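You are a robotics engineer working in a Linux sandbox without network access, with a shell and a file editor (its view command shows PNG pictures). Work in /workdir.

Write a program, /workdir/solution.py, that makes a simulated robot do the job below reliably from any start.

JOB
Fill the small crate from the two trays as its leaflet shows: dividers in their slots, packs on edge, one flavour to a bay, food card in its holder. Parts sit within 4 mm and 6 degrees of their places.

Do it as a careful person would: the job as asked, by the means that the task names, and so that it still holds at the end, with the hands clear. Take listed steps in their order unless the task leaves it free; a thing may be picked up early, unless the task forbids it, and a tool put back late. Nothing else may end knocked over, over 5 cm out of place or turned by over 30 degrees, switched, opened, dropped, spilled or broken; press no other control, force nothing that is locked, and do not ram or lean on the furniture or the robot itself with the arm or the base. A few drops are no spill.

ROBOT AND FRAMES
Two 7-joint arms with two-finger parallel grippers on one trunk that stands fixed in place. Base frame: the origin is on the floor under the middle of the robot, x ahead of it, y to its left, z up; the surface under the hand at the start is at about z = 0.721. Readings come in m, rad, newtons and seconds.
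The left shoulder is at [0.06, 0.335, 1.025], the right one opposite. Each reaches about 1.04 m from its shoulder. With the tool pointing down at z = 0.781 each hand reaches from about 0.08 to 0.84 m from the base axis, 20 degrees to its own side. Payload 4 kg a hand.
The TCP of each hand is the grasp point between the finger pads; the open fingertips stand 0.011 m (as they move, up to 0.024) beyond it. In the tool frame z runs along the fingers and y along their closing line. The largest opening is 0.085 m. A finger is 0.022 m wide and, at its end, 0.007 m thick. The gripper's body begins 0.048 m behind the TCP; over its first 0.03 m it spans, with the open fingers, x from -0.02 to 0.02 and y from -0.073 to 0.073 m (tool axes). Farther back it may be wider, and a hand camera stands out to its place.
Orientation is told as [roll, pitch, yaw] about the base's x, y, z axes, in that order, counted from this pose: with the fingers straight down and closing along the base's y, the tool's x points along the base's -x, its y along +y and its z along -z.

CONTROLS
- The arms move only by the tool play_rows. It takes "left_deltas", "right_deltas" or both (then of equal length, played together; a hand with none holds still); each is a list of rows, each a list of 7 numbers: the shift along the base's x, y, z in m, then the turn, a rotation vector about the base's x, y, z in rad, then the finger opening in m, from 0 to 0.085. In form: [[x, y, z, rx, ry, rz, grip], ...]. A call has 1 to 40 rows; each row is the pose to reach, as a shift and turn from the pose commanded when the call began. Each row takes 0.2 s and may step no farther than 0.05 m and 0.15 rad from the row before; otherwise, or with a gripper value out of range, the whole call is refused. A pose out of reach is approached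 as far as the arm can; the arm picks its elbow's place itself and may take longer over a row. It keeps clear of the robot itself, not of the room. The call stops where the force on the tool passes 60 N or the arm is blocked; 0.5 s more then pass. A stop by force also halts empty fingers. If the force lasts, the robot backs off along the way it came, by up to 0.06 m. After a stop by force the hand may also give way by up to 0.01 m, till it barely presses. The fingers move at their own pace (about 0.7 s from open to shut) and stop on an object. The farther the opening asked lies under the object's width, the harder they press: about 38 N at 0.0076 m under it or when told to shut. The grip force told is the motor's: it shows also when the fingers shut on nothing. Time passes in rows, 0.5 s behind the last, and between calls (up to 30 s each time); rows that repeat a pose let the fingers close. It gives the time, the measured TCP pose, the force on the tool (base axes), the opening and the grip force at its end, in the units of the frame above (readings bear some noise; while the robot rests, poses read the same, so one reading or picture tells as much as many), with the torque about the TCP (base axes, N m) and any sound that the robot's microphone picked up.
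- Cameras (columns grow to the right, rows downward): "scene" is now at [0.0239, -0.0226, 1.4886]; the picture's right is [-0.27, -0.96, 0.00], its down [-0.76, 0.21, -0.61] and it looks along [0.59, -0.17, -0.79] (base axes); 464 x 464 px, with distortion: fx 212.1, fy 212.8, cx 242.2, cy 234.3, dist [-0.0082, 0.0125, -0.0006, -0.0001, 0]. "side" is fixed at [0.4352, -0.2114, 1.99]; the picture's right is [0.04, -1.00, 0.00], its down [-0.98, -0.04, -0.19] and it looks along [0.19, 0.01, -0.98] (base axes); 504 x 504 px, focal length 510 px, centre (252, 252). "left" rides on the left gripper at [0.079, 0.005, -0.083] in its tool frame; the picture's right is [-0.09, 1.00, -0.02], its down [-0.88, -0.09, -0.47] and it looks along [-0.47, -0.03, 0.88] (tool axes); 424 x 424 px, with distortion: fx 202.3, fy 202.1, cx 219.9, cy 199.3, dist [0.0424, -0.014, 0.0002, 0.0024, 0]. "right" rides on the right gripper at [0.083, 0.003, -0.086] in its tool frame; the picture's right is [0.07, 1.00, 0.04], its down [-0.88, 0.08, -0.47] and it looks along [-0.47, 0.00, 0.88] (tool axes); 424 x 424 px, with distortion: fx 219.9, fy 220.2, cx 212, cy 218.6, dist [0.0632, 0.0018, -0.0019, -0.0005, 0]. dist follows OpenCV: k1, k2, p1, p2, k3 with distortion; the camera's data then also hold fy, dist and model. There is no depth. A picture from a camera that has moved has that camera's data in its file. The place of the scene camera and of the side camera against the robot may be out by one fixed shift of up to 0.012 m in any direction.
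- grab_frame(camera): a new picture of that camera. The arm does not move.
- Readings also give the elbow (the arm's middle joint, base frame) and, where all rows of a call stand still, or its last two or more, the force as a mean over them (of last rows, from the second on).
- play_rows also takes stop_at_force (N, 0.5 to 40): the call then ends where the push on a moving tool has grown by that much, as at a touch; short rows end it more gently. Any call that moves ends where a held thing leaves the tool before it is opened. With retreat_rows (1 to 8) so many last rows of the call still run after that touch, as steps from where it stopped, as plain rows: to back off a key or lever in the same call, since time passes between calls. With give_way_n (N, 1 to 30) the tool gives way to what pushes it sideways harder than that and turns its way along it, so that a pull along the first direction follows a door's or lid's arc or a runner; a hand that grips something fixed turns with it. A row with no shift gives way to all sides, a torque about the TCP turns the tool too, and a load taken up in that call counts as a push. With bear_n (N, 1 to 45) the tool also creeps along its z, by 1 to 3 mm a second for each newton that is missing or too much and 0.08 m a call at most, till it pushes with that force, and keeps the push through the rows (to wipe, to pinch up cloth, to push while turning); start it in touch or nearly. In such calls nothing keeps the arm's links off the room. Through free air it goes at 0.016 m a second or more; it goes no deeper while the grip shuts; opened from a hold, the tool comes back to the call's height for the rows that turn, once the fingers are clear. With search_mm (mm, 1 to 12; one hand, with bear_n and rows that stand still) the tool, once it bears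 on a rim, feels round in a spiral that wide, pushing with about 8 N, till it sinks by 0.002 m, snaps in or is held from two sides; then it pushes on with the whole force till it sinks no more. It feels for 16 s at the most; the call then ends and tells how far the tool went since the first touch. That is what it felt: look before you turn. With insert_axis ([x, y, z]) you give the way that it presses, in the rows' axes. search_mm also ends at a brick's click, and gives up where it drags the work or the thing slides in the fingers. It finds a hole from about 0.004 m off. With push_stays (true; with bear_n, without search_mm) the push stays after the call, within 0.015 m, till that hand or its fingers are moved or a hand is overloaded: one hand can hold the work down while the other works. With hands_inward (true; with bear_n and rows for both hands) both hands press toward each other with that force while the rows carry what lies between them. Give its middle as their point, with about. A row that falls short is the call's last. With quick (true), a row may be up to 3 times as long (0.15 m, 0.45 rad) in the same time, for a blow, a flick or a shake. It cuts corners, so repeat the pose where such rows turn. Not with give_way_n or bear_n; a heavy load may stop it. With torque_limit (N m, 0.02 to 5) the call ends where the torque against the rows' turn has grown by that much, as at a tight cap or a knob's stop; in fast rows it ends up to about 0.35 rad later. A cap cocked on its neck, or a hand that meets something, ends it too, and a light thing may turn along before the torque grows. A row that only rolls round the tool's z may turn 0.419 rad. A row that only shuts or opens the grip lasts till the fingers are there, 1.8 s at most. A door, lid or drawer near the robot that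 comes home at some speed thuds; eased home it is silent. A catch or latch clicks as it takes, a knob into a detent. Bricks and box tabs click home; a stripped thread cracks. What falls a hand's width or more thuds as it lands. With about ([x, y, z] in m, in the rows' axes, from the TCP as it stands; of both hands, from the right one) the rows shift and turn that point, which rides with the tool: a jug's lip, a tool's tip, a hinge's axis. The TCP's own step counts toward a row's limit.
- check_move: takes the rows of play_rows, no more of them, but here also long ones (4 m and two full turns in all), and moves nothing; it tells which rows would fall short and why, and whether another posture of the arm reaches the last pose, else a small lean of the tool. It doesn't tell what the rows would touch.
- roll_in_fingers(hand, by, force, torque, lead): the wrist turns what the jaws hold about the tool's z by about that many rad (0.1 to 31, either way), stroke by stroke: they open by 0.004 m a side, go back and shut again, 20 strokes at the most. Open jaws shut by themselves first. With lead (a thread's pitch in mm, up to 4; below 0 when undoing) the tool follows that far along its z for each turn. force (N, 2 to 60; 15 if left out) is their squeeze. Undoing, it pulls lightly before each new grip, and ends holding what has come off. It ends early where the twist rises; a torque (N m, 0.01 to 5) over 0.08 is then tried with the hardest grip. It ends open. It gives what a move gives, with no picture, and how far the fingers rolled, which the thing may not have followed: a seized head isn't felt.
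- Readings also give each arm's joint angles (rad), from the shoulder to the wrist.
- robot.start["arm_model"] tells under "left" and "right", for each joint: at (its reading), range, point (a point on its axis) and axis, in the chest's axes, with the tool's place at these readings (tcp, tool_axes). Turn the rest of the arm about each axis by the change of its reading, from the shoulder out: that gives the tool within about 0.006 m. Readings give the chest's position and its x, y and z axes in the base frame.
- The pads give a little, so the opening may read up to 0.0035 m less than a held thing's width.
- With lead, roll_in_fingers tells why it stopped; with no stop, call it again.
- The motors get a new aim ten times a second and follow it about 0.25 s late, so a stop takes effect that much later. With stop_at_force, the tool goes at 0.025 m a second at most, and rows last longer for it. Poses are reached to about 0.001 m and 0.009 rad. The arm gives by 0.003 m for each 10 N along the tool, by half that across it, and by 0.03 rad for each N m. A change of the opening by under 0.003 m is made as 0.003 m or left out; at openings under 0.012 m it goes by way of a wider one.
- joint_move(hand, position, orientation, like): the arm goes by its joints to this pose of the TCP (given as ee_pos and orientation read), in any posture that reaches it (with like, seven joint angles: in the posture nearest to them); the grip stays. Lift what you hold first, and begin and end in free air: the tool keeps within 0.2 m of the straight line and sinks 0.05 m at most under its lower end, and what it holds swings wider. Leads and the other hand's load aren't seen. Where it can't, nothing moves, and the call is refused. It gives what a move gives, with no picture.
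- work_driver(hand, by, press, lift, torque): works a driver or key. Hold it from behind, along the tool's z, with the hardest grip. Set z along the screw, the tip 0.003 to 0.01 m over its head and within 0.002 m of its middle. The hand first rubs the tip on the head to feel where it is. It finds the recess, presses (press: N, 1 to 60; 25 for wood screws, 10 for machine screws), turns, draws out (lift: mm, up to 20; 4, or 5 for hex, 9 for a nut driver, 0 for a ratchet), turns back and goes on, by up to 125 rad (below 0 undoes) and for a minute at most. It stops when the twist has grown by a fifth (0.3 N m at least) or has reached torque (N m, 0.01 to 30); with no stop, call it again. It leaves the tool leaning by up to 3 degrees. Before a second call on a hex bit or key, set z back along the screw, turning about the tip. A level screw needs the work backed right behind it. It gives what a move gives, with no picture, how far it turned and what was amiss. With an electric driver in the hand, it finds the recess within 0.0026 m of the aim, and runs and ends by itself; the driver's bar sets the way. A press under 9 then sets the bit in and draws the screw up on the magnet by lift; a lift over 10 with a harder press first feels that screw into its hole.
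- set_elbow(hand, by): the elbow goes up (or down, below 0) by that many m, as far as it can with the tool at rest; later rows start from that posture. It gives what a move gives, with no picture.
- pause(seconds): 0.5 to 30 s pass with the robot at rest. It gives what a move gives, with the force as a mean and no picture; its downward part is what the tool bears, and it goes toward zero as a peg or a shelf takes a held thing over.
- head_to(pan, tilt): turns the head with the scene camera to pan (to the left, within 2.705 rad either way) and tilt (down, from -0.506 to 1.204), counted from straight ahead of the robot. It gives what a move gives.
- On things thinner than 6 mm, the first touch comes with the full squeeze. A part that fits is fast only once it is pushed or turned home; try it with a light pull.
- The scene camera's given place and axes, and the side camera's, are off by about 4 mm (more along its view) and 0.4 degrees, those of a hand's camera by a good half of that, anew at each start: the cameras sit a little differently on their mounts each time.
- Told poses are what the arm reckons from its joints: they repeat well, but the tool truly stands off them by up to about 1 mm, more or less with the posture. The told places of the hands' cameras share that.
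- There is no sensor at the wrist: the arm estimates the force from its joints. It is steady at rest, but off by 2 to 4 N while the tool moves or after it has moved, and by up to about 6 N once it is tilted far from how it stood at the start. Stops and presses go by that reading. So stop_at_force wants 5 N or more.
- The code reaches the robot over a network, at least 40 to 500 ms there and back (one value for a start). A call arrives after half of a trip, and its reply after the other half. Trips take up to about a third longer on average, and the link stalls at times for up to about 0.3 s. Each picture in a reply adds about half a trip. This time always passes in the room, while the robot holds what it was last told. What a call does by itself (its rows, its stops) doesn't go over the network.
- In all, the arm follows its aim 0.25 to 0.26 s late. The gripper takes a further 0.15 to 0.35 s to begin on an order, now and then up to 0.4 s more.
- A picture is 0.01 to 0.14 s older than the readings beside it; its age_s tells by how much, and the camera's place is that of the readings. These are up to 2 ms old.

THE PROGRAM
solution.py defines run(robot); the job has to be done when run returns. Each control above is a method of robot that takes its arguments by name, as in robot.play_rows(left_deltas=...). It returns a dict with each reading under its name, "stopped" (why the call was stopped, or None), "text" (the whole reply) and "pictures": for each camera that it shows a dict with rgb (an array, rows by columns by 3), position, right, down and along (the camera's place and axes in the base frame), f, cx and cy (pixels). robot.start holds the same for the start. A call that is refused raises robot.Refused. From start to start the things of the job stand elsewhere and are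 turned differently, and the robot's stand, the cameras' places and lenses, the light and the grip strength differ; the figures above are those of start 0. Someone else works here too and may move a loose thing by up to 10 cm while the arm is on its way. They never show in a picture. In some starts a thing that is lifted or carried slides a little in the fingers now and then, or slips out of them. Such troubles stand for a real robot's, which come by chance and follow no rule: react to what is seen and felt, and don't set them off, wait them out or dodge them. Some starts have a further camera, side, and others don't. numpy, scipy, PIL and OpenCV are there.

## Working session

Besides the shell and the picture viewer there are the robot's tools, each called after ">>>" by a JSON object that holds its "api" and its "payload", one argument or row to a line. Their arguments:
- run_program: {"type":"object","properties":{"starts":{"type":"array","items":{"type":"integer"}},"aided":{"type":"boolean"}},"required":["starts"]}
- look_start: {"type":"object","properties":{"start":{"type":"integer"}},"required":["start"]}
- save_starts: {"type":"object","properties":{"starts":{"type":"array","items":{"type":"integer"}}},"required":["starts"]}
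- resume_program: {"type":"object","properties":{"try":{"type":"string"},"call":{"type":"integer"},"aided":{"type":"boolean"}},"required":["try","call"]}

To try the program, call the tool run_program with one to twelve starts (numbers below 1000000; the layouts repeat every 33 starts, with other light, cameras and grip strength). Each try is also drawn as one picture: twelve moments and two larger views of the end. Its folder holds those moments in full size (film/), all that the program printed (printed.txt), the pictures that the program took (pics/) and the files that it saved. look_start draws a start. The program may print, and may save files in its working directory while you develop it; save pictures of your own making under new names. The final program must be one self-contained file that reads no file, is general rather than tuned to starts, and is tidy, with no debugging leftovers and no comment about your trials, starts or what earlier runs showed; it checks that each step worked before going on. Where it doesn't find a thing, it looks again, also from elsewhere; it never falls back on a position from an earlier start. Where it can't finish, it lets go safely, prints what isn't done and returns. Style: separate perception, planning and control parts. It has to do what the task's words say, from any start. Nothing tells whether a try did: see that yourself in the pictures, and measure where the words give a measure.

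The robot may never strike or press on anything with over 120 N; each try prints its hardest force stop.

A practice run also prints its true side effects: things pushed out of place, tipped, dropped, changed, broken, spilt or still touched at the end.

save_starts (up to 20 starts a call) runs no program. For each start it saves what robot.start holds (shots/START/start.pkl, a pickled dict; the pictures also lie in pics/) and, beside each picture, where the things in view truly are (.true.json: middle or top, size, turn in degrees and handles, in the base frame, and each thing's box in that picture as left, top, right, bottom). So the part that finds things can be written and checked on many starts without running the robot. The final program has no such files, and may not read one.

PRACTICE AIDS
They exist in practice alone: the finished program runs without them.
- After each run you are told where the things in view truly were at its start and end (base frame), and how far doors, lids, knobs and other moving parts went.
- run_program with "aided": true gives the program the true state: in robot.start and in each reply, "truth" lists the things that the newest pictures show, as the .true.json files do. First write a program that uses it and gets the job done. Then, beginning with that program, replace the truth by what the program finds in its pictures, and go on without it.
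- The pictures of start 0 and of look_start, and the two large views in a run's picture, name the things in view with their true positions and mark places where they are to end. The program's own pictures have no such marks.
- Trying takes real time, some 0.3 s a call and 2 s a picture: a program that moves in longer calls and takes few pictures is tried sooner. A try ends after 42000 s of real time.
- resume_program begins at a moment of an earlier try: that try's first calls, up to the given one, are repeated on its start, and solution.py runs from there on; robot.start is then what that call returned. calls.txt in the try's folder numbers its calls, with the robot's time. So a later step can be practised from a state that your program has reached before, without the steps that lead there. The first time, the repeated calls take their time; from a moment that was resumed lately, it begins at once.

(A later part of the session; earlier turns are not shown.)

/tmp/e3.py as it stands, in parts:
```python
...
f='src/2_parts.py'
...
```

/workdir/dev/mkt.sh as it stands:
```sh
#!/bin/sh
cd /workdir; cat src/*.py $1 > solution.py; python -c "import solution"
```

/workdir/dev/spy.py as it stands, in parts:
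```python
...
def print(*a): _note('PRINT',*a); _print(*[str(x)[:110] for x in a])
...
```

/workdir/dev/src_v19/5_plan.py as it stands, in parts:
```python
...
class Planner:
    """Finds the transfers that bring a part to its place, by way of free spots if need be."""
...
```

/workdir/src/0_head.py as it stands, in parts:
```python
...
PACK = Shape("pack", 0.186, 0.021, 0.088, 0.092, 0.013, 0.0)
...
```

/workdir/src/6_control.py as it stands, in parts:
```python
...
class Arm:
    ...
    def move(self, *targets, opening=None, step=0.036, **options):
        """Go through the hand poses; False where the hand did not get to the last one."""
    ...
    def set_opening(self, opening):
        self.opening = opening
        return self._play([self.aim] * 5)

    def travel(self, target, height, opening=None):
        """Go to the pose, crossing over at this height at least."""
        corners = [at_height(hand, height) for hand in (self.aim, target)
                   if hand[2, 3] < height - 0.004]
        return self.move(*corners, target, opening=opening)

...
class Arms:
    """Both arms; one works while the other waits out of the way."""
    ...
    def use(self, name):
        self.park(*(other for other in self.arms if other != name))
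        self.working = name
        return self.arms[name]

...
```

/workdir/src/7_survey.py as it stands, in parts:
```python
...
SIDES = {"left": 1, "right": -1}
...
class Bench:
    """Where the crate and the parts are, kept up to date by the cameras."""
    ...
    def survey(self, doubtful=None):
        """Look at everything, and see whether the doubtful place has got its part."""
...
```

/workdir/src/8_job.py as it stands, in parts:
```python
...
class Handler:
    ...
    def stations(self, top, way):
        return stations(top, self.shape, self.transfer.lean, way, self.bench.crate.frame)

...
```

>>> {"api": "run_program", "payload": {
  "starts": [118,120,134,137],
  "aided": true
}}

```text
start 118: the program ran to its end; ended at 585 s after 219 calls; force stops 0; side effects: order strawberry broken; order pandan broken; order pandan broken; order orange broken; picture: runs/034_start118/film.png
truly, at the start (base frame, m): small blue crate middle [0.766, -0.211, 0.762], turned -99.0 degrees; card divider middle [0.628, -0.08, 0.749], turned -99.0 degrees; card divider middle [0.594, -0.293, 0.749], turned 81.0 degrees; card divider middle [0.6, -0.075, 0.749], turned -99.0 degrees; card divider middle [0.566, -0.288, 0.749], turned 81.0 degrees; food card middle [0.564, -0.169, 0.753], turned 83.0 degrees; vanilla tray pack middle [0.624, 0.171, 0.76], turned -99.0 degrees; strawberry tray pack middle [0.664, 0.164, 0.76], turned -99.0 degrees; pandan tray pack middle [0.703, 0.158, 0.76], turned -99.0 degrees; chocolate tray pack middle [0.743, 0.151, 0.76], turned -99.0 degrees; strawberry tray pack middle [0.782, 0.145, 0.76], turned -99.0 degrees; orange tray pack middle [0.822, 0.138, 0.76], turned -99.0 degrees; vanilla tray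 pack middle [0.861, 0.131, 0.76], turned 81.0 degrees; pandan tray pack middle [0.9, 0.125, 0.76], turned 81.0 degrees; chocolate tray pack middle [0.543, -0.529, 0.76], turned 83.0 degrees; pandan tray pack middle [0.742, -0.552, 0.76], turned 83.0 degrees
truly, at the end (base frame, m): small blue crate middle [0.766, -0.211, 0.762], turned -99.0 degrees; card divider middle [0.628, -0.08, 0.749], turned -99.0 degrees; card divider middle [0.594, -0.293, 0.749], turned 81.0 degrees; card divider middle [0.6, -0.075, 0.749], turned -99.0 degrees; card divider middle [0.566, -0.288, 0.749], turned 81.0 degrees; food card middle [0.564, -0.169, 0.753], turned 83.0 degrees; vanilla tray pack middle [0.626, 0.171, 0.76], turned -100.0 degrees; strawberry tray pack middle [0.666, 0.164, 0.76], turned -99.0 degrees; pandan tray pack middle [0.705, 0.158, 0.76], turned -100.0 degrees; chocolate tray pack middle [0.745, 0.152, 0.76], turned -99.0 degrees; strawberry tray pack middle [0.783, 0.145, 0.76], turned -99.0 degrees; orange tray pack middle [0.822, 0.138, 0.76], turned -99.0 degrees; vanilla tray pack middle [0.861, 0.131, 0.76], turned 81.0 degrees; pandan tray pack middle [0.901, 0.125, 0.76], turned 81.0 degrees; chocolate tray pack middle [0.545, -0.53, 0.76], turned 83.0 degrees; pandan tray pack middle [0.743, -0.553, 0.76], turned 83.0 degrees

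start 120: the program ran to its end; ended at 617 s after 226 calls; force stops 0; side effects: order strawberry broken; order orange broken; picture: runs/034_start120/film.png
truly, at the start (base frame, m): small blue crate middle [0.756, -0.208, 0.76], turned -100.0 degrees; card divider middle [0.62, -0.075, 0.747], turned -100.0 degrees; card divider middle [0.583, -0.288, 0.747], turned 80.0 degrees; card divider middle [0.592, -0.07, 0.747], turned -100.0 degrees; card divider middle [0.555, -0.283, 0.747], turned 80.0 degrees; food card middle [0.537, -0.164, 0.751], turned 80.0 degrees; vanilla tray pack middle [0.635, 0.249, 0.758], turned -108.0 degrees; strawberry tray pack middle [0.673, 0.237, 0.758], turned -108.0 degrees; pandan tray pack middle [0.711, 0.225, 0.758], turned -108.0 degrees; chocolate tray pack middle [0.749, 0.212, 0.758], turned -108.0 degrees; strawberry tray pack middle [0.788, 0.2, 0.758], turned -108.0 degrees; orange tray pack middle [0.826, 0.188, 0.758], turned -108.0 degrees; vanilla tray pack middle [0.512, -0.502, 0.758], turned -101.0 degrees; pandan tray pack middle [0.902, 0.162, 0.758], turned 72.0 degrees; chocolate tray pack middle [0.629, -0.528, 0.758], turned -103.0 degrees; pandan tray pack middle [0.59, -0.52, 0.758], turned -103.0 degrees
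truly, at the end (base frame, m): small blue crate middle [0.756, -0.208, 0.76], turned -100.0 degrees; card divider middle [0.62, -0.075, 0.747], turned -100.0 degrees; card divider middle [0.583, -0.288, 0.747], turned 80.0 degrees; card divider middle [0.592, -0.07, 0.747], turned -100.0 degrees; card divider middle [0.555, -0.283, 0.747], turned 80.0 degrees; food card middle [0.537, -0.164, 0.751], turned 80.0 degrees; vanilla tray pack middle [0.634, 0.249, 0.758], turned -108.0 degrees; strawberry tray pack middle [0.674, 0.237, 0.758], turned -108.0 degrees; pandan tray pack middle [0.711, 0.225, 0.758], turned -107.0 degrees; chocolate tray pack middle [0.749, 0.213, 0.758], turned -108.0 degrees; strawberry tray pack middle [0.788, 0.2, 0.758], turned -108.0 degrees; orange tray pack middle [0.826, 0.188, 0.758], turned -108.0 degrees; vanilla tray pack middle [0.512, -0.502, 0.758], turned -102.0 degrees; pandan tray pack middle [0.902, 0.162, 0.758], turned 72.0 degrees; chocolate tray pack middle [0.628, -0.529, 0.758], turned -103.0 degrees; pandan tray pack middle [0.59, -0.52, 0.758], turned -103.0 degrees

start 134: the program ran to its end; ended at 632 s after 251 calls; force stops 1, the hardest at 60 N; side effects: order strawberry broken; order orange broken; order orange broken; order orange broken; picture: runs/034_start134/film.png
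truly, at the start (base frame, m): small blue crate middle [0.684, 0.119, 0.769], turned -83.0 degrees; card divider middle [0.516, 0.209, 0.756], turned -83.0 degrees; card divider middle [0.541, -0.006, 0.756], turned 97.0 degrees; card divider middle [0.487, 0.205, 0.756], turned -83.0 degrees; card divider middle [0.512, -0.009, 0.756], turned 97.0 degrees; food card middle [0.471, 0.095, 0.76], turned 97.0 degrees; vanilla tray pack middle [0.446, 0.439, 0.767], turned -83.0 degrees; strawberry tray pack middle [0.486, 0.444, 0.767], turned -83.0 degrees; pandan tray pack middle [0.526, 0.448, 0.767], turned -83.0 degrees; chocolate tray pack middle [0.566, 0.453, 0.767], turned -83.0 degrees; strawberry tray pack middle [0.605, 0.457, 0.767], turned -83.0 degrees; orange tray pack middle [0.645, 0.462, 0.767], turned -83.0 degrees; vanilla tray pack middle [0.685, 0.467, 0.767], turned 97.0 degrees; pandan tray pack middle [0.725, 0.471, 0.767], turned 97.0 degrees; chocolate tray pack middle [0.644, -0.241, 0.767], turned 100.0 degrees; pandan tray pack middle [0.605, -0.249, 0.767], turned -78.0 degrees
truly, at the end (base frame, m): small blue crate middle [0.684, 0.119, 0.769], turned -83.0 degrees; card divider middle [0.516, 0.209, 0.756], turned -83.0 degrees; card divider middle [0.541, -0.006, 0.756], turned 97.0 degrees; card divider middle [0.487, 0.205, 0.756], turned -83.0 degrees; card divider middle [0.512, -0.009, 0.756], turned 97.0 degrees; food card middle [0.471, 0.095, 0.76], turned 97.0 degrees; vanilla tray pack middle [0.445, 0.439, 0.767], turned -83.0 degrees; strawberry tray pack middle [0.486, 0.444, 0.767], turned -83.0 degrees; pandan tray pack middle [0.526, 0.448, 0.767], turned -83.0 degrees; chocolate tray pack middle [0.566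, 0.453, 0.767], turned -83.0 degrees; strawberry tray pack middle [0.605, 0.458, 0.767], turned -83.0 degrees; orange tray pack middle [0.645, 0.462, 0.767], turned -84.0 degrees; vanilla tray pack middle [0.686, 0.467, 0.767], turned 96.0 degrees; pandan tray pack middle [0.724, 0.471, 0.767], turned 97.0 degrees; chocolate tray pack middle [0.644, -0.24, 0.767], turned 100.0 degrees; pandan tray pack middle [0.604, -0.249, 0.767], turned -78.0 degrees

start 137: the program ran to its end; ended at 710 s after 257 calls; force stops 0; side effects: order strawberry broken; order orange broken; picture: runs/034_start137/film.png
truly, at the start (base frame, m): small blue crate middle [0.7, 0.029, 0.779], turned -84.0 degrees; card divider middle [0.526, 0.133, 0.766], turned -82.0 degrees; card divider middle [0.554, -0.081, 0.766], turned 98.0 degrees; card divider middle [0.497, 0.129, 0.766], turned -82.0 degrees; card divider middle [0.525, -0.085, 0.766], turned 98.0 degrees; food card middle [0.475, 0.021, 0.77], turned 98.0 degrees; vanilla tray pack middle [0.451, 0.368, 0.777], turned -82.0 degrees; strawberry tray pack middle [0.491, 0.373, 0.777], turned -82.0 degrees; pandan tray pack middle [0.53, 0.379, 0.777], turned -82.0 degrees; chocolate tray pack middle [0.57, 0.385, 0.777], turned -82.0 degrees; strawberry tray pack middle [0.61, 0.39, 0.777], turned -82.0 degrees; orange tray pack middle [0.649, 0.396, 0.777], turned -82.0 degrees; vanilla tray pack middle [0.614, -0.321, 0.777], turned 98.0 degrees; pandan tray pack middle [0.728, 0.407, 0.777], turned 98.0 degrees; chocolate tray pack middle [0.733, -0.305, 0.777], turned 97.0 degrees; pandan tray pack middle [0.689, 0.401, 0.777], turned 98.0 degrees
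truly, at the end (base frame, m): small blue crate middle [0.7, 0.029, 0.779], turned -84.0 degrees; card divider middle [0.526, 0.133, 0.766], turned -82.0 degrees; card divider middle [0.554, -0.081, 0.766], turned 98.0 degrees; card divider middle [0.497, 0.129, 0.766], turned -82.0 degrees; card divider middle [0.525, -0.085, 0.766], turned 98.0 degrees; food card middle [0.475, 0.021, 0.77], turned 98.0 degrees; vanilla tray pack middle [0.453, 0.367, 0.777], turned -82.0 degrees; strawberry tray pack middle [0.491, 0.373, 0.777], turned -82.0 degrees; pandan tray pack middle [0.531, 0.379, 0.777], turned -82.0 degrees; chocolate tray pack middle [0.57, 0.384, 0.777], turned -82.0 degrees; strawberry tray pack middle [0.609, 0.39, 0.777], turned -82.0 degrees; orange tray pack middle [0.649, 0.396, 0.777], turned -82.0 degrees; vanilla tray pack middle [0.614, -0.32, 0.777], turned 98.0 degrees; pandan tray pack middle [0.728, 0.407, 0.777], turned 98.0 degrees; chocolate tray pack middle [0.734, -0.306, 0.777], turned 98.0 degrees; pandan tray pack middle [0.689, 0.401, 0.777], turned 97.0 degrees
```

```bash
cd /workdir && for d in runs/034*; do echo $d; cat $d/x.txt; done
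```

```text
runs/034_start118
va l c20.3 | 20.0/7.5 20.0/6.9 20.0/7.1 20.0/6.9 | 20.8/2.8 20.8/2.7 20.8/2.8 20.8/2.8 | 21.2/1.3 20.8/0.2 20.8/0.2 20.8/0.2!
st l c20.0 | 20.8/2.9 20.8/3.2 20.8/3.2 20.8/3.2 | 20.0/0.1!
pa l c19.7 | 19.2/0.1!
ch r c20.3 | 21.6/4.3 21.6/4.9 21.6/4.3 21.2/19.6 | 21.2/5.9 21.2/5.5 21.2/5.4 21.2/5.9 | 21.2/4.2 21.2/4.6 21.2/4.1 21.2/4.4
va r c20.3 | 20.8/2.8 20.8/2.0 20.8/2.2 20.8/2.6 | 21.2/1.3 20.8/0.1 20.8/0.2 20.8/0.2!
ch r c20.0 | 21.2/20.6 21.2/19.8 21.2/20.8 21.2/20.4 | 21.2/20.4 21.2/20.6 21.2/20.2 21.2/20.7 | 21.2/20.6 21.2/20.2 21.2/19.7 21.2/19.9
or r c20.0 | 20.8/3.0 20.8/2.5 20.8/2.9 20.8/2.8 | 20.8/3.5 20.8/4.1 20.8/3.6 20.8/3.8 | 20.4/0.1!
st r c19.7 | 20.8/4.7 20.4/4.3 20.4/4.9 20.4/4.7 | 20.4/3.9 20.4/4.1 20.4/4.0 20.4/3.7 | 20.4/4.0 20.4/3.6 20.4/4.1 20.4/3.6
ch r c20.3 | 21.2/20.3 21.2/19.9 21.2/19.8 21.2/20.0 | 21.2/2.4 21.2/19.8 21.2/19.7 21.2/19.2 | 21.2/1.9 21.2/18.8 21.2/19.4 21.2/18.9!
or r c20.3 | 20.8/2.8 20.8/3.4 20.8/2.9 20.8/2.7 | 20.8/1.0 20.8/0.1 20.8/0.2 20.8/0.2!
pa r c20.0 | 20.8/3.7 20.4/3.4 20.4/3.8 20.4/3.5 | 20.4/0.0!
runs/034_start120
va l c20.3 | 20.9/2.5 20.9/1.7 20.9/2.1 20.9/2.3 | 20.9/3.2 20.9/3.8 20.9/3.3 20.9/3.3 | 21.2/1.5 21.2/2.0 20.9/0.4 20.9/0.4!
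st l c20.0 | 20.9/3.0 20.9/4.0 20.9/3.3 20.9/4.0 | 20.9/3.8 20.9/3.6 20.9/4.2 20.9/4.1 | 20.3/0.1!
pa l c19.7 | 20.3/5.4 20.3/3.9 20.3/4.5 20.3/4.3 | 20.9/3.7 20.9/4.2 20.9/4.2 20.9/3.9 | 20.9/4.2 20.9/4.1 20.9/3.8 20.9/4.2
ch l c20.3 | 21.2/3.1 21.2/3.4 21.2/3.2 21.2/3.1 | 21.2/4.4 21.2/4.2 21.2/4.5 21.2/4.2 | 21.2/4.2 21.2/4.2 21.2/3.9 21.2/4.5
va r c20.3 | 20.9/2.4 20.9/2.6 20.9/2.6 20.9/2.4 | 21.2/1.7 20.9/0.1 20.9/0.1 20.9/0.2!
or r c20.0 | 20.9/3.6 20.9/3.1 20.9/3.5 20.9/3.4 | 20.9/4.1 20.9/3.3 20.9/3.7 20.9/4.2 | 20.3/0.0!
pa r c19.7 | 20.3/4.4 20.3/4.4 20.3/4.6 20.3/4.8 | 20.9/4.4 20.9/3.8 20.9/4.4 20.9/4.7 | 20.9/4.0 20.9/4.3 20.9/4.0 20.9/4.6
ch r c20.3 | 21.5/3.3 21.2/2.7 21.2/3.2 21.2/18.7 | 21.2/1.8 21.2/2.3 21.2/1.6 21.2/1.9 | 21.2/3.5 21.2/3.7 21.2/3.7 21.2/3.4
st r c20.3 | 20.9/2.4 20.9/2.4 20.9/2.1 20.9/3.0 | 21.2/1.4 20.9/0.2 20.9/0.2 20.9/0.3!
va r c20.0 | 20.9/3.2 20.9/3.3 20.9/4.0 20.9/3.6 | 20.9/4.1 20.9/3.4 20.9/3.6 20.9/3.9 | 20.9/3.8 20.9/4.4 20.9/3.8 20.9/4.4
runs/034_start134
va l c20.3 | 20.8/2.5 20.8/2.9 20.8/2.6 20.8/2.7 | 21.2/1.2 20.8/0.1 20.8/0.1 20.8/0.3!
st l c20.0 | 20.8/4.0 20.8/3.2 20.8/3.1 20.8/2.9 | 20.8/3.2 20.8/3.7 20.8/3.4 20.8/3.7 | 20.4/0.1!
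pa l c19.7 | 20.4/4.1 20.4/4.3 20.4/4.0 20.4/4.3 | 20.4/3.5 20.4/3.8 20.4/4.8 20.4/3.9 | 20.4/4.2 20.4/4.3 20.4/3.8 20.4/3.9
ch l c20.3 | 21.2/3.8 21.2/3.3 21.2/3.3 21.2/3.5 | 21.2/4.1 21.2/3.6 21.2/4.2 21.2/4.1 | 21.2/4.1 21.2/3.7 21.2/3.9 21.2/3.5
st l c20.3 | 20.8/2.2 20.8/2.4 20.8/2.0 20.8/1.8 | 21.2/1.5 20.8/0.0 20.8/0.0 20.8/0.4!
or l c20.0 | 20.8/3.6 20.8/3.2 20.8/3.5 20.8/3.8 | 20.8/2.7 20.8/4.0 20.8/3.4 20.8/3.2 | 21.2/0.2!
va l c19.7 | 20.4/4.2 20.4/4.1 20.4/4.3 20.4/4.3 | 20.4/3.9 20.4/3.3 20.4/3.4 20.4/3.2 | 20.4/3.7 20.4/4.0 20.4/3.7 20.4/4.3
pa l c20.3 | 20.8/2.4 20.4/0.1 20.4/0.2 20.4/0.1!
or r c20.0 | 20.0/0.1!
or r c19.7 | 20.0/0.0!
pa r c20.3 | 20.8/3.0 20.8/3.1 20.8/3.3 20.8/2.5 | 21.2/1.7 20.8/0.0 20.8/0.1 20.8/0.1!
ch r c20.0 | 21.6/18.1 21.6/18.1 21.6/18.7 21.6/18.3 | 21.6/19.1 21.6/18.4 21.6/19.0 21.6/19.0 | 21.2/19.1 21.2/19.2 21.2/19.2 21.2/19.1
ch r c20.0 | 21.2/19.0 21.2/19.3 21.2/19.3 21.2/18.7 | 21.2/19.1 21.2/18.8 21.2/19.7 21.2/18.9 | 21.2/19.0 21.2/18.4 21.2/19.1 21.2/19.7
va r c20.0 | 20.8/2.6 20.8/2.9 20.8/3.3 20.8/2.9!
runs/034_start137
va l c20.3 | 20.8/2.7 20.8/2.1 20.8/2.5 20.8/3.0 | 21.1/1.2 20.8/0.0 20.8/0.1 21.1/1.0!
st l c20.0 | 20.8/2.4 20.8/2.4 20.8/2.6 20.8/2.9 | 20.8/4.0 20.8/3.8 20.8/3.5 20.8/3.4 | 19.5/0.0!
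pa l c19.7 | 20.8/3.6 20.8/3.5 20.8/3.7 20.8/3.4 | 20.8/4.1 20.8/3.2 20.8/3.8 20.8/4.8 | 20.5/4.4 20.5/3.9 20.5/4.4 20.5/3.7
ch l c20.3 | 21.1/3.3 21.1/3.4 21.1/3.1 21.1/3.6 | 21.1/4.0 21.1/4.5 21.1/4.4 21.1/4.3 | 21.1/4.2 21.1/4.4 21.1/3.8 21.1/4.1
st l c20.3 | 20.8/1.9 20.5/0.3 20.5/0.1 20.5/0.1!
or l c20.0 | 20.8/1.7 20.8/2.3 20.5/0.0 20.5/0.1!
pa l c19.7 | 20.5/4.1 20.5/4.5 20.5/3.4 20.5/4.5 | 20.5/4.1 20.5/4.1 20.5/4.5 20.5/3.9 | 20.5/4.4 20.5/4.6 20.5/4.7 20.5/3.7
pa l c20.3 | 20.8/2.1 20.8/2.3 20.5/0.2 20.5/0.0!
va r c20.0 | 20.8/3.1 20.8/2.5 20.8/3.4 20.8/3.1 | 20.8/3.4 20.8/4.0 20.8/3.7 20.8/3.4 | 20.8/4.1 20.5/3.8 20.5/3.9 20.8/3.9
st r c19.7 | 20.8/3.4 20.8/3.7 20.8/3.6 20.8/3.5 | 20.5/3.8 20.5/4.3 20.5/4.2 20.5/4.1 | 20.5/4.5 20.5/4.5 20.5/4.3 20.5/4.0
va r c20.3 | 20.8/2.3 20.8/0.6 20.5/0.2 20.5/0.4!
or r c20.0 | 19.5/0.0!
ch r c19.7 | 21.8/20.6 21.8/20.6 21.1/21.0 21.1/20.6 | 21.1/16.2 21.1/16.2 21.1/16.7 21.1/16.6 | 21.1/16.7 21.1/16.6 21.1/16.4 21.1/17.0
ch r c19.7 | 21.1/16.2 21.1/16.1 21.1/16.5 21.1/16.3 | 21.1/16.7 21.1/16.7 21.1/16.3 21.1/16.6 | 21.1/21.1 21.1/20.8 21.1/20.7 21.1/20.8
```

```bash
cd /workdir && ls dev/x*.py; for f in dev/x[1-5].py; do echo "== $f"; tail -n +9 $f | cut -c1-220; done; ls runs/02[0-9]*/x.txt runs/03[01]*/x.txt
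```

```text
dev/x1.py
dev/x2.py
dev/x3.py
dev/x4.py
dev/x5.py
dev/x6.py
dev/x7.py
dev/xlib.py
== dev/x1.py
        o=[(lean,arm,P.way(sp,arm,lean,P.UPRIGHT)) for lean in P.LEANS for arm in SIDES]; o=[x for x in o if x[2]]
        if not o: continue
        lean,arm,(_,way)=o[0]; a=arms.use(arm); at=stations(sp.top,PACK,lean,way,b.crate.frame)
        a.travel(at.above,arms.height,.032); a.aim=a.hand; a.move(at.above,at.astride,step=.005,stop_at_force=10); out=[]
        n+=1; name=list(TESTS)[n%len(TESTS)]; wide,shift,gs,kw=TESTS[name]
        if any(shift): a.move(at.astride@pose(shift),step=.005)
        for k in range(N):
            rows(a,[wide]*3); s1='(%.1f/%.1f%s)'%(a.width*1e3,a.squeeze,'!' if a.stopped else ''); rows(a,gs,**kw)
            out.append('%.1f/%.0f%s'%(a.width*1e3,a.squeeze,'!' if a.stopped else ''))
            if a.squeeze<.5 or a.stopped: break
        print(name,sp.holds[:2],arm[0],round(lean/DEG),'n',len(out),*out[:3],'..',*out[3:][-1:])
        a.set_opening(.032); a.move(at.above,step=.005)
N=25; Z=(0,0,0)
TESTS={C:(C[0],Z,[C[1]]*4,{}) for C in ((34,17.4),(34,17.7),(34,18),(34,18.3))}
== dev/x2.py
        o=[(lean,arm,P.way(sp,arm,lean,P.UPRIGHT)) for lean in P.LEANS for arm in SIDES]; o=[x for x in o if x[2]]
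        if not o: continue
        lean,arm,(_,way)=o[0]; a=arms.use(arm); at=stations(sp.top,PACK,lean,way,b.crate.frame)
        a.travel(at.above,arms.height,.032); a.aim=a.hand; a.move(at.above,at.astride,step=.005,stop_at_force=10); out=[]
        n+=1; name=list(TESTS)[n%len(TESTS)]; wide,shift,gs,kw=TESTS[name]
        if any(shift): a.move(at.astride@pose(shift),step=.005)
        for k in range(N):
            rows(a,[wide]*3); s1='(%.1f/%.1f%s)'%(a.width*1e3,a.squeeze,'!' if a.stopped else ''); rows(a,gs,**kw)
            out.append('%.1f/%.0f%s'%(a.width*1e3,a.squeeze,'!' if a.stopped else ''))
            if a.squeeze<.5 or a.stopped: break
        print(name,sp.holds[:2],arm[0],round(lean/DEG),'n',len(out),*out[:3],'..',*out[3:][-1:])
        a.set_opening(.032); a.move(at.above,step=.005)
== dev/x3.py
        x.go(h,p,C@R,hold=2); x.pic(h,name)
    x.go('left',[0.35,0.55,1.1]); x.go('right',[0.35,-0.55,1.1])
    for h,s in(('right',-1),('left',1)):
        unwind(x,h,C)
        cam(h,(0,0,0.42),F(180,28))
        cam(h,(0.02,s*0.1,0.32),F(180,10))
        cam(h,(0.05,0,0.30),F(180,10))
        cam(h,(0.0,s*0.12,0.36),F(180+s*90,10))
        cam(h,(-0.05,s*0.2,0.30),F(180+s*90,0,s*-10))
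        cam(h,(-0.05,s*0.1,0.36),F(180+s*135,10))
        cam(h,(-0.05,s*0.1,0.36),F(180+s*45,10))
        cam(h,(-0.05,s*0.05,0.36),F(180-s*45,10))
        cam(h,(-0.05,-s*0.05,0.33),F(180-s*90,10))
        cam(h,(-0.05,-s*0.05,0.40),F(180-s*135,15))
        cam(h,(-0.05,0,0.3),F(180-s*60,10))
        cam(h,(-0.05,0,0.3),F(180,10))
        for y in(0.039,0.117):
            cam(h,(0.0,s*y,0.2),F(180,15))
            cam(h,(0.08,s*y,0.2),F(180,10))
            cam(h,(0.0,s*y,0.2),F(180,-10))
            cam(h,(-0.08,s*y,0.2),F(180,0))
        cam(h,(-0.118,s*0.055,0.2),F(180,0))
        cam(h,(-0.135,s*0.0,0.2),F(180,0))
        cam(h,(-0.118,s*0.15,0.2),F(180-s*90,0))
        cam(h,(-0.118,s*0.15,0.2),F(180,0))
        cam(h,(-0.118,s*0.15,0.2),F(180+s*90,0))
        cam(h,(-0.15,s*0.2,0.2),F(180+s*90,0,-s*15))
        cam(h,(-0.2,s*0.33,0.2),F(180+s*90,0,0))
        cam(h,(0.0,s*0.33,0.2),F(180+s*90,0,0))
        cam(h,(0.07,s*0.45,0.2),F(180+s*90,5,0))
        cam(h,(0.07,s*0.35,0.25),F(180,5,0))
        x.go(h,[0.35,s*0.55,1.1],C@F(180))
    x.pic('scene')
== dev/x4.py
            if abs(p[1])<200 and p[0]>-135 or p[2]>70: print('   ',t['name'],p.round(1),t['yaw'],t['tilt'])
    x.go('left',[0.35,0.55,1.1]); x.go('right',[0.35,-0.55,1.1])
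    unwind(x,'left',C); unwind(x,'right',C)
    x.go('right',W(-0.05,-0.22,0.22),C@F(-90,0,50))
    h='left'
    def pick(c,yaw,top,depth,opn,shut,lean=0,spin=90,off=0):
        A=Rz(yaw*D); R=A@F(spin,0,-lean if spin==90 else lean)
        tip=np.array([c[0],c[1],o[2]+top-depth])+A@[0,off,0]; p=tip-R[:,2]*0.024
        x.go(h,p+[0,0,0.12],R,opn); x.go(h,p+[0,0,0.04],R,opn); x.pic(h)
        x.go(h,p,R,opn,step=0.01); x.pic(h)
        x.go(h,p,R,shut,hold=4); x.pic(h)
        x.go(h,p+[0,0,0.12],R,shut,step=0.015); x.pic(h); show()
    def place(y,bottom,H,depth,opn,lean=0):
        R=C@F(180,lean)
        p=W(0,y,bottom+H-depth)-R[:,2]*0.024
        x.go(h,p+[0,0,0.125-bottom],R,step=0.03); x.pic(h); x.pic('right'); show()
        x.go(h,p+[0,0,0.003],R,step=0.006,stop_at_force=8); x.pic(h); show()
        x.go(h,p,R,step=0.006); show()
        x.go(h,p,R,opn,hold=4); x.pic(h); show()
        x.go(h,p+[0,0,0.10],R,step=0.015); x.pic(h); show()
    pick([0.483,0.111],3,0.068,0.015,0.016,0.0)
    x.go(h,W(-0.1,0.1,0.22),C@F(135))
    place(0.117,0.004,0.062,0.015,0.014)
    pick([0.468,0.347],3,0.092,0.013,0.032,0.018)
    x.go(h,W(-0.1,0.2,0.23),C@F(135))
    place(0.181,0.004+0.023,0.088,0.013,0.026)
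    pick([0.588,0.353],3,0.092,0.013,0.032,0.0195)
    x.go(h,W(-0.05,0.2,0.23),C@F(135))
    place(0.156,0.004+0.015,0.088,0.013,0.026)
    pick([0.508,0.349],3,0.092,0.013,0.032,0.0)
    x.go(h,W(-0.05,0.2,0.23),C@F(135))
    place(0.131,0.004+0.015,0.088,0.013,0.026)
    x.go(h,W(-0.05,0.3,0.30),C@F(180)); x.pic('scene'); x.pic('side')
== dev/x5.py
        for t in x.last['truth']:
            if np.linalg.norm(np.array(t['centre'])[:2]-near[:2])<0.06:
                print('   ',tag,t['name'],(C.T@(np.array(t['centre'])-o)*1000).round(1),(A.T@(np.array(t['centre'])-slot(0))*1000).round(1),t['yaw'],t['tilt'])
    x.go('left',[0.4,0.5,1.1]); x.go('right',[0.35,-0.5,1.1])
    unwind(x,'left',C); unwind(x,'right',C)
    def tool(top,P,lean,depth):
        R=P@Ry(lean*D); tip=top+P[:,2]*(depth-0.011*abs(np.sin(lean*D)))
        return tip-R[:,2]*0.024,R
    up=lambda d:np.array([0,0,d])
    def pick(h,top,u,lean,depth,opn,shut):
        p,R=tool(top,frame(u),lean,depth)
        x.go(h,p+up(.12),R,opn); x.go(h,p+up(.04),R,opn); x.pic(h)
        x.go(h,p,R,opn,step=0.01,stop_at_force=10); x.go(h,p,R,shut,hold=4); x.pic(h)
        x.go(h,p+up(.12),R,shut,step=0.015); x.pic(h); show(top,'lifted')
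    def place(h,top,u,lean,depth,opn,tilt=0):
        P=Rot.from_rotvec(A[:,1]*-tilt*D).as_matrix()@frame(u)
        p,R=tool(top,P,lean,depth)
        x.go(h,p+up(.105),R,step=0.03); x.pic(h); show(top,'over')
        x.go(h,p,R,step=0.006,stop_at_force=8); x.pic(h); show(top,'down')
        x.go(h,None,None,opn,hold=4)
        x.go(h,p+up(.09),R,step=0.015); x.pic(h); show(top,'left')
    def tiltpick(h,k,u,lean,a0,tau,shut,depth=0.014):
        rot=lambda a:Rot.from_rotvec(A[:,1]*-a*D).as_matrix()
        top=slot(k); P0=rot(a0)@frame(u)
        p,R=tool(top+A[:,0]*(-0.003*a0/25),P0,lean,depth)
        opn=0.032+0.002*a0/25
        x.go(h,p-P0[:,2]*.10,R,opn); x.go(h,p-P0[:,2]*.04,R,opn); x.pic(h)
        x.go(h,p,R,opn,step=0.008,stop_at_force=10); x.pic(h); show(top,'straddle')
        b=top-up(.088)-A[:,0]*.0105
        P1=rot(tau)@frame(u); p,R=tool(b+rot(tau)@(top-b),P1,lean,depth)
        x.go(h,p,R,0.027,step=0.004,stop_at_force=10); x.pic(h); show(top,'tilted')
        x.go(h,p,R,shut,hold=4); x.pic(h); show(top,'shut')
        x.go(h,p-P1[:,2]*.11,R,step=0.012); x.pic(h); show(top,'lifted')
    ex,ey=C[:,0],C[:,1]
    pick('left',np.array([0.626,-0.105,o[2]+.068]),-ey,30,0.020,0.016,0)
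    x.go('left',W(-0.12,0.1,0.23),frame(Rz(-45*D)@ex)@Ry(30*D))
    place('left',W(0,.117,.066),ex,30,0.020,0.014)
    x.go('left',W(-0.12,0.3,0.23),frame(Rz(-45*D)@ex)@Ry(30*D))
    pick('right',np.array([0.545,-0.179,o[2]+.076]),ey,0,0.012,0.016,0)
    place('right',W(-0.1175,0,.117),ey,0,0.012,0.014)
    x.go('right',W(-0.15,-0.3,0.3),frame(ex))
    pick('left',slot(1),-A[:,1],30,0.018,0.032,0.017)
    x.go('left',W(-0.1,0.25,0.23),frame(Rz(-45*D)@ex)@Ry(30*D))
    place('left',W(0.003,.132,.092+.020),ex,30,0.018,0.026)
    x.go('left',W(-0.1,0.3,0.23),frame(Rz(-45*D)@ex)@Ry(30*D))
    tiltpick('left',4,-A[:,1],30,8,6,0.018,0.018)
    x.go('left',W(-0.1,0.25,0.23),frame(Rz(-45*D)@ex)@Ry(30*D))
    place('left',W(-0.003,.180,.092+.028),ex,30,0.018,0.026)
    x.go('left',W(-0.1,0.3,0.23),frame(Rz(-45*D)@ex)@Ry(15*D))
    tiltpick('left',5,-A[:,1],0,13,11,0.016)
    place('left',slot(1)+up(.002),-A[:,1],0,0.014,0.03)
    tiltpick('left',6,-A[:,1],0,20,16,0.018)
    place('left',slot(4)+up(.002)-A[:,0]*.007,-A[:,1],0,0.014,0.03,tilt=5)
    tiltpick('left',7,-A[:,1],0,27,22,0.018)
    x.go('left',W(-0.1,0.3,0.23),frame(Rz(-45*D)@ex)@Ry(30*D))
    x.pic('left'); x.pic('side'); show(x.pose('left')[0],'held')
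    x.go('left',W(-0.16,0.25,0.23),frame(-ey))
    pick('right',np.array([0.530,-0.542,o[2]+.092]),ey,0,0.013,0.032,0.014)
    place('right',np.array([0.530,-0.542,o[2]+.094]),ey,0,0.013,0.032)
    pick('right',np.array([0.569,-0.550,o[2]+.092]),ey,0,0.013,0.032,0.012)
    place('right',np.array([0.569,-0.550,o[2]+.094]),ey,0,0.013,0.032)
    T=Rz(-11.5*D); q=np.array([0.726,-0.583,o[2]])+T@[0.045,0,0]
    x.go('right',q+up(.16),frame(T[:,1]),0.0); x.go('right',q+up(.054),step=0.01,stop_at_force=8); x.pic('right')
    x.go('right',q+up(.054)+T@[0.03,0,0],step=0.003,stop_at_force=15); x.pic('right'); show(q-T@[0.045,0,0],'pushed')
    x.go('right',q+up(.16)); x.pic('side')ls: cannot access 'runs/02[0-9]*/x.txt': No such file or directory
ls: cannot access 'runs/03[01]*/x.txt': No such file or directory
```

```bash
cd /workdir && for d in runs/02[2-9]* runs/03[01]*; do echo "== ${d#runs/}"; grep -v '^ch\| ch ' $d/printed.txt | cut -c1-150 | head -9; done
```

```text
== 022_start120
above [ 0.2 -0.1 39.8] [2.9, 1.3, -0.4] w 32.5 f 0.0 
0 [  0.3   0.5 -13.6] [0.1, 0.3, -2.6] w 32.5 f 0.0 
1 [ -0.   -0.4 -13. ] [-0.4, 1.1, -1.3] w 32.5 f 0.0 
2 [  0.1  -0.2 -13.1] [0.1, 1.3, -1.6] w 32.5 f 0.0 
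0.012 [ 0.1 -0.2 -1.1] [1.5, 0.6, -1.3] w 32.5 f 0.0 
0.009 [ 0.1 -0.4 -4.2] [0.4, 1.1, -2.0] w 32.5 f 0.1 
0.006 [ 0.2 -0.4 -7.3] [0.1, 2.3, -1.9] w 32.5 f 0.1 
0.004 [ 0.1 -0.4 -9.1] [0.3, 3.2, -2.7] w 32.5 f 0.0 
0.002 [  0.2  -0.5 -11.4] [0.1, 3.1, -2.3] w 32.5 f 0.0 
== 023_start120
20.5: 20.9/2.5 20.9/1.8 | 20.5: 21.2/0.7 21.2/0.9 | 20.0: 20.0/0.1! 20.0/0.0 | 20.0: 20.0/0.1 20.0/0.1 | 20.0: 20.0/0.1 20.0/0.0 | 19.5: 20.0/0.1 20.0
19.5: 20.0/0.0! 19.7/0.1 | 19.5: 19.7/0.1 19.7/0.1 | 19.0: 18.8/0.1 18.8/0.1 | 19.0: 18.8/0.1 18.8/0.2 | 19.0: 18.8/0.1 18.8/0.1 | 18.5: 18.8/0.0 18.8
== 024_start120
vanilla left 0 (18,) 19.7/8.2 19.7/9.7 19.7/8.8 19.1/7.4 19.1/8.5 19.7/5.3 19.1/8.5 19.7/4.8
pandan left 0 (17,) 18.8/9.8 18.8/9.1 18.8/9.8 18.8/9.4 16.5/0.0!
vanilla right 0 (22, 18) 19.7/9.2 19.7/8.4 19.7/9.3 19.1/9.4 19.7/8.8 19.1/9.3 19.7/5.7 19.1/7.9
orange right 0 (17.5,) 19.7/10.1 19.1/10.3 19.7/8.1 19.7/8.0 19.7/8.1 19.7/7.6 19.7/8.3 19.7/8.2
pandan right 0 (22, 17) 18.3/8.8 18.3/9.5 18.3/8.3 18.0/5.5 18.0/4.8 16.8/0.0!
vanilla right 0 (18.5,) 20.0/10.1 20.0/9.4 18.0/0.0!
== 025_start120
Traceback (most recent call last):
  File "solution.py", line 1599, in run
    o.append('%.1f:%.1f/%.1f'%(r['time']-t0,r[arm+'_gripper_width']*1e3,r[arm+'_grasp_force']))
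                               ~^^^^^^^^
KeyError: 'time'
== 026_start120
vanilla left 0 (19.5,) 
   19.5: 1.3:20.3/5.0 2.6:20.3/4.3 3.8:20.3/4.8 5.0:20.3/5.2 6.3:20.3/4.5 7.5:20.3/4.5
pandan left 0 (19,) 
   19: 2.2:27.3/1.9 3.5:19.7/2.3 4.8:19.7/2.2 6.0:19.7/2.5 7.3:19.7/2.9 8.5:19.7/2.9
vanilla right 0 (18, 17.3, 16.7) 
   18: 1.6:19.7/8.9 2.8:19.7/9.4 4.1:19.7/8.5 5.3:19.7/9.2 6.5:19.7/9.0 7.8:19.7/8.6 
   17.3: 1.3:18.3/14.7 2.6:20.3/0.0 3.9:17.7/0.1 5.2:17.7/0.0 6.5:17.7/0.0 7.7:17.7/0.1 
   16.7: 1.4:16.5/0.4 2.6:16.5/0.1 3.9:16.5/0.2 5.1:16.5/0.0 6.4:16.5/0.4 7.7:16.5/0.1
orange right 0 (20,) 
== 027_start118
near l 0 19.6/0!
deep l 0 20.4/8 20.4/5 20.4/4 20.8/5 21.6/1! 19.2/0
off l 0 20.4/5 20.4/4 20.4/4 19.6/2! 19.6/1 20.0/1 20.0/0
slow r 0 19.6/3! 20.0/1 20.0/2 19.6/3 20.0/2 20.0/1 19.6/3 20.0/1
moving r 0 20.4/5 20.4/4 20.4/5 28.3/2! 19.2/0
base r 0 20.4/4 19.6/3! 20.0/0
wide r 0 18.9/0!
near r 25 20.4/5 20.4/4 20.4/4 29.3/0!
== 027_start119
near l 0 19.5/0!
deep l 0 22.9/2! 18.7/0
off l 0 20.3/6 20.8/4 20.8/4 20.8/4 29.1/0!
slow l 0 19.2/1! 19.5/1 19.5/0
moving r 35 20.8/4 19.2/0!
base r 45 20.8/6 20.8/4 20.8/4 20.8/4 26.5/2! 19.2/0
wide r 0 20.8/4 20.8/5 20.8/5 20.8/4 20.8/4 20.8/4 20.8/5 20.8/5
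near r 0 20.8/5 20.8/4 23.7/1! 19.5/0 19.5/1 19.5/0
deep r 0 20.8/4 20.8/4 20.8/4 20.8/4 20.8/3 20.0/4 20.0/5 20.0/4
== 028_start118
17.4 va l 0 n 1 17.2/0! ..
16.8 st l 0 n 20 18.5/10 18.5/10 18.5/8 .. 18.5/10 18.5/9
16.2 pa l 0 n 2 17.9/9 16.8/0! ..
18 va r 0 n 20 20.0/8 20.0/8 20.0/8 .. 20.0/8 20.0/8
17.4 or r 0 n 20 19.2/10 19.2/9 19.6/9 .. 19.6/8 19.6/8
16.8 st r 0 n 1 16.8/0! ..
16.2 or r 0 n 20 18.5/9 18.5/8 18.5/8 .. 17.5/9 17.9/8
18 pa r 25 n 20 20.0/10 20.0/9 20.0/9 .. 20.0/8 20.0/8
== 028_start119
16.8 va l 0 n 20 19.5/12 19.5/12 19.5/12 .. 19.5/11 19.5/12
16.2 st l 0 n 20 19.2/13 19.2/11 19.2/12 .. 19.2/13 19.2/12
18 pa l 0 n 20 20.3/9 20.3/8 20.3/8 .. 20.3/8 20.3/8
17.4 st l 0 n 20 20.0/12 20.0/12 20.0/11 .. 20.0/12 20.0/11
16.8 or r 35 n 20 19.2/11 19.2/12 19.2/12 .. 19.2/11 19.2/12
16.2 va r 45 n 20 19.2/11 18.7/12 19.2/11 .. 19.2/11 19.2/12
18 va r 0 n 20 20.3/9 20.3/8 20.3/9 .. 20.3/8 20.3/8
17.4 pa r 0 n 20 20.0/12 20.0/11 20.0/12 .. 20.0/12 20.0/11
16.8 or r 0 n 20 20.0/12 19.5/12 19.5/11 .. 19.5/12 19.5/12
== 028_start131
17.4 va l 0 n 20 20.4/6 20.4/7 20.4/7 .. 20.4/7 20.4/8
16.8 st l 0 n 20 20.4/8 20.4/7 20.4/7 .. 20.4/7 20.4/8
16.2 pa l 0 n 20 20.0/9 20.0/10 20.0/10 .. 20.0/10 20.0/10
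18 st l 0 n 20 20.4/5 20.4/5 20.4/5 .. 20.4/4 20.4/4
17.4 or l 0 n 20 20.4/7 20.4/7 20.4/7 .. 20.4/8 20.4/7
16.8 va l 0 n 20 20.4/8 20.4/7 20.4/8 .. 20.4/7 20.4/8
16.2 or r 40 n 20 20.4/9 20.0/10 20.0/10 .. 20.0/10 20.0/10
18 va r 0 n 20 20.4/6 20.4/5 20.4/5 .. 20.4/5 20.4/4
17.4 or r 0 n 20 20.4/7 20.4/7 20.4/7 .. 20.4/8 20.4/8
== 029_start118
(21.1, 18.05) va l 0 n 12 (21.6/0.2)19.2/9 (21.2/0.0)19.6/5 .. (21.2/0.5)19.2/8 (21.2/0.3)19.2/8
(20.8, 17.75) st l 0 n 2 (21.2/0.6)19.2/6 (20.8/0.4)18.5/3! ..
(20.5, 17.45) pa l 0 n 1 (20.8/2.2)17.2/0! ..
(20.8, 16.8) va r 0 n 12 (21.2/1.2)18.5/9 (21.2/0.4)18.5/8 .. (21.2/0.0)17.5/1 (20.8/0.1)17.5/3
(21.1, 18.05) or r 0 n 2 (21.6/0.1)19.6/6 (21.2/0.1)17.5/0! ..
(20.8, 17.75) st r 0 n 1 (21.2/1.6)26.0/1! ..
(20.5, 17.45) or r 0 n 1 (21.2/1.0)17.2/0! ..
(20.8, 16.8) pa r 25 n 12 (21.2/0.6)18.5/8 (20.8/0.1)17.9/10 .. (21.2/0.1)18.5/8 (21.2/0.1)17.9/10
== 029_start120
(20.8, 17.75) va l 0 n 12 (21.2/0.8)19.1/9 (20.9/0.2)19.1/9 .. (20.9/0.0)19.1/9 (20.9/0.1)19.1/8
(20.5, 17.45) st l 0 n 12 (21.2/1.2)19.1/9 (20.9/0.4)19.1/10 .. (20.3/0.0)18.8/8 (20.3/0.0)18.8/9
(20.8, 16.8) pa l 0 n 2 (20.9/1.7)18.0/5 (20.9/0.1)16.5/0! ..
(21.1, 18.05) va r 0 n 1 (21.2/0.1)28.1/0! ..
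(20.8, 17.75) or r 0 n 6 (21.2/1.0)19.1/8 (20.9/0.0)19.1/8 .. (20.9/0.1)19.1/8 (20.9/0.0)17.1/0!
(20.5, 17.45) pa r 0 n 2 (20.9/2.5)19.1/9 (20.9/0.0)16.8/0! ..
(20.8, 16.8) st r 0 n 3 (21.2/1.1)18.0/8 (20.9/0.1)18.3/5 .. (21.2/0.1)16.8/0!
(21.1, 18.05) va r 0 n 1 (21.2/1.5)22.0/1! ..
== 030_start118
(39, 17.2) va l 0 n 14 18.5/10 18.9/9 18.9/9 .. 18.9/8
(32, 19.2) st l 0 n 1 19.6/2! ..
(39, 19.2) pa l 0 n 2 20.4/5 18.9/0! ..
(32, 17.2) va r 0 n 14 19.2/11 19.2/11 19.2/9 .. 19.2/8
(39, 17.2) or r 0 n 14 19.2/11 19.2/11 19.2/9 .. 19.2/8
(32, 19.2) st r 0 n 4 20.4/5 20.4/4 20.4/4 .. 18.9/0!
(39, 19.2) or r 0 n 4 20.4/5 20.4/4 20.4/4 .. 20.4/0!
(32, 17.2) pa r 25 n 3 18.5/7 18.5/6 17.2/1! ..
== 030_start120
(39, 17.2) va l 0 n 14 18.8/11 18.8/12 18.8/11 .. 19.1/9
(32, 19.2) st l 0 n 4 20.3/6 20.3/8 20.3/6 .. 20.0/3!
(39, 19.2) pa l 0 n 2 20.3/6 28.7/0! ..
(32, 17.2) va r 0 n 11 18.8/10 18.8/10 18.8/10 .. 17.1/0!
(39, 17.2) or r 0 n 14 18.8/11 18.8/10 18.8/9 .. 18.3/5
(32, 19.2) pa r 0 n 6 20.3/5 20.3/8 20.3/5 .. 29.3/0!
(39, 19.2) st r 0 n 1 20.0/2! ..
(32, 17.2) va r 0 n 14 18.8/12 18.8/12 19.1/10 .. 19.1/9
== 031_start118
(34, 17.4) va l 0 n 25 19.2/10 19.2/10 19.2/10 .. 18.9/8
(34, 17.7) st l 0 n 25 19.2/9 19.2/9 19.2/6 .. 18.9/4
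(34, 18) pa l 0 n 3 19.2/7 19.6/5 27.6/0! ..
(34, 18.3) va r 0 n 2 20.0/9 18.5/0! ..
(34, 17.4) or r 0 n 25 19.6/10 19.6/9 19.6/9 .. 19.6/8
(34, 17.7) st r 0 n 2 19.2/9 19.2/3! ..
(34, 18) or r 0 n 6 19.2/8 19.6/5 19.2/8 .. 18.9/0!
(34, 18.3) pa r 25 n 6 20.0/10 20.0/9 20.0/10 .. 18.5/0!
== 031_start120
(34, 17.7) va l 0 n 25 20.0/11 20.0/12 20.0/11 .. 20.0/11
(34, 18) st l 0 n 25 20.0/11 20.0/11 20.0/11 .. 20.0/10
(34, 18.3) pa l 0 n 1 19.7/1! ..
(34, 17.4) va r 0 n 4 19.1/9 19.1/9 19.1/9 .. 17.1/0!
(34, 17.7) or r 0 n 3 19.1/10 19.1/9 20.3/0! ..
(34, 18) pa r 0 n 8 19.7/10 19.7/9 19.7/10 .. 21.5/0
(34, 18.3) st r 0 n 1 18.3/0! ..
(34, 17.4) va r 0 n 25 19.1/11 19.1/10 19.1/11 .. 19.1/11
```

```bash
cd /workdir && for s in 118 119 120 134 137; do echo $s; sed -n 60,68p runs/032_start$s/calls.txt | cut -c1-110; done; grep -h "left the" runs/032*/notes.txt | cut -c1-200 | head -20
```

```text
118
60 159.3 s play_rows
61 161.3 s play_rows
62 163.6 s play_rows
63 163.7 s grab_frame
64 169.3 s play_rows
65 169.4 s grab_frame
66 172.9 s play_rows
67 174.9 s play_rows
68 177.8 s play_rows
119
60 161.0 s play_rows
61 163.0 s play_rows
62 165.3 s play_rows
63 165.5 s grab_frame
64 171.1 s play_rows
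65 171.2 s grab_frame
66 174.8 s play_rows
67 177.0 s play_rows
68 179.9 s play_rows
120
60 167.5 s play_rows
61 169.7 s play_rows
62 172.0 s play_rows
63 172.3 s grab_frame
64 178.0 s play_rows
65 178.2 s grab_frame
66 181.9 s play_rows
67 184.3 s play_rows
68 187.2 s play_rows
134
60 152.0 s play_rows
61 156.3 s play_rows
62 158.3 s play_rows
63 160.5 s play_rows
64 160.5 s grab_frame
65 166.0 s play_rows
66 166.1 s grab_frame
67 169.5 s play_rows
68 171.6 s play_rows
137
60 168.9 s play_rows
61 173.5 s play_rows
62 175.7 s play_rows
63 178.0 s play_rows
64 178.3 s grab_frame
65 184.1 s play_rows
66 184.4 s grab_frame
67 188.1 s play_rows
68 190.5 s play_rows
  ! 82 left t 223.1 stopped in row 5 (left hand): the held thing left the tool; the commanded p [] [0.0, 1.4, 0.4] tip [-203.  -89.  120.]
  ! 143 right t 376.3 stopped in row 5 (right hand): the held thing left the tool; the commanded  [] [-1.9, 0.5, -0.4] tip [ -28. -334.  140.]
  ! 134 right t 339.8 stopped in row 6 (right hand): the held thing left the tool; the commanded  [] [0.4, -0.2, -0.3] tip [-49. 336. 150.]
  ! 283 right t 686.3 stopped in row 5 (right hand): the held thing left the tool; the commanded  [] [0.4, -0.5, 0.4] tip [  25. -335.  101.]
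  ! 163 left t 436.3 stopped in row 5 (left hand): the held thing left the tool; the commanded p [] [-0.3, 0.6, -1.8] tip [-127.  408.  143.]
  ! 213 left t 565.7 stopped in row 5 (left hand): the held thing left the tool; the commanded p [] [1.6, 2.1, 0.2] tip [ 53. 391. 103.]
  ! 134 left t 328.9 stopped in row 5 (left hand): the held thing left the tool; the commanded p [] [1.0, -1.3, -0.7] tip [-68. 362. 148.]
  ! 168 right t 405.6 stopped in row 5 (right hand): the held thing left the tool; the commanded  [] [1.0, 1.2, -0.2] tip [  19. -340.  144.]
  ! 275 right t 675.8 stopped in row 5 (right hand): the held thing left the tool; the commanded  [] [-0.4, -1.6, 0.7] tip [-205. -367.  103.]
  ! 298 left t 799.6 stopped in row 5 (left hand): the held thing left the tool; the commanded p [] [0.0, 0.0, 2.4] tip [-15. 355.  99.]
  ! 69 left t 179.3 stopped in row 6 (left hand): the held thing left the tool; the commanded p [] [0.4, -0.4, -2.2] tip [-161.  105.  133.]
  ! 245 left t 594.8 stopped in row 5 (left hand): the held thing left the tool; the commanded p [] [1.0, -0.6, -0.5] tip [-210. -368.  145.]
```

```bash
cd /workdir && cat > dev/x8.py <<'E'

import pickle
def play(a,R,**k):
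    a.reply=a.robot.play_rows(**{a.name+'_deltas':[[0,0,z/1e3,0,0,0,g/1e3] for z,g in R]},**k); a.stopped=a.reply['stopped'] or ''; a.opening=R[-1][1]/1e3
def run(robot):
    arms=Arms(robot); b=Bench(robot,arms)
    b.survey(); P=Planner(b.crate.frame); F=open('x.txt','w'); n=0; V=[]
    for sp in b.stock:
        if sp.shape is not PACK or sp.holds in (None,'chocolate'): continue
        o=[(lean,arm,P.way(sp,arm,lean,P.UPRIGHT)) for lean in P.LEANS for arm in SIDES]; o=[x for x in o if x[2]]
        if not o or n==4: continue
        lean,arm,(_,way)=o[0]; a=arms.use(arm); at=stations(sp.top,PACK,lean,way,b.crate.frame)
        a.travel(at.above,arms.height,.034); a.move(at.above,at.astride,step=.005,stop_at_force=10)
        n+=1; out=[]
        for k in range(6):
            play(a,[(.6,34)]*3); play(a,[(-.6,19.2)]); t0=a.reply['time']
            out.append('| %.1f/%.1f%s'%(a.width*1e3,a.squeeze,'!' if a.stopped else ''))
            fr=[robot.grab_frame(camera=arm)['pictures'][arm] for _ in range(16)]
            a.reply=robot.pause(seconds=.5)
            out.append('t%.1f %.1f/%.1f'%(a.reply['time']-t0,a.width*1e3,a.squeeze))
            a.reply=robot.pause(seconds=1)
            out.append('%.1f/%.1f'%(a.width*1e3,a.squeeze))
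            V.append((n,k,[(f['rgb'],f.get('age_s')) for f in fr],a.squeeze))
            if a.squeeze<2.5: break
        print(sp.holds[:2],arm[0],*out,file=F,flush=True)
        a.set_opening(.034); a.move(at.above,step=.005)
    pickle.dump(V,open('v.pkl','wb'))
E
dev/mkt.sh dev/x8.py
```

```text
(no output)
```

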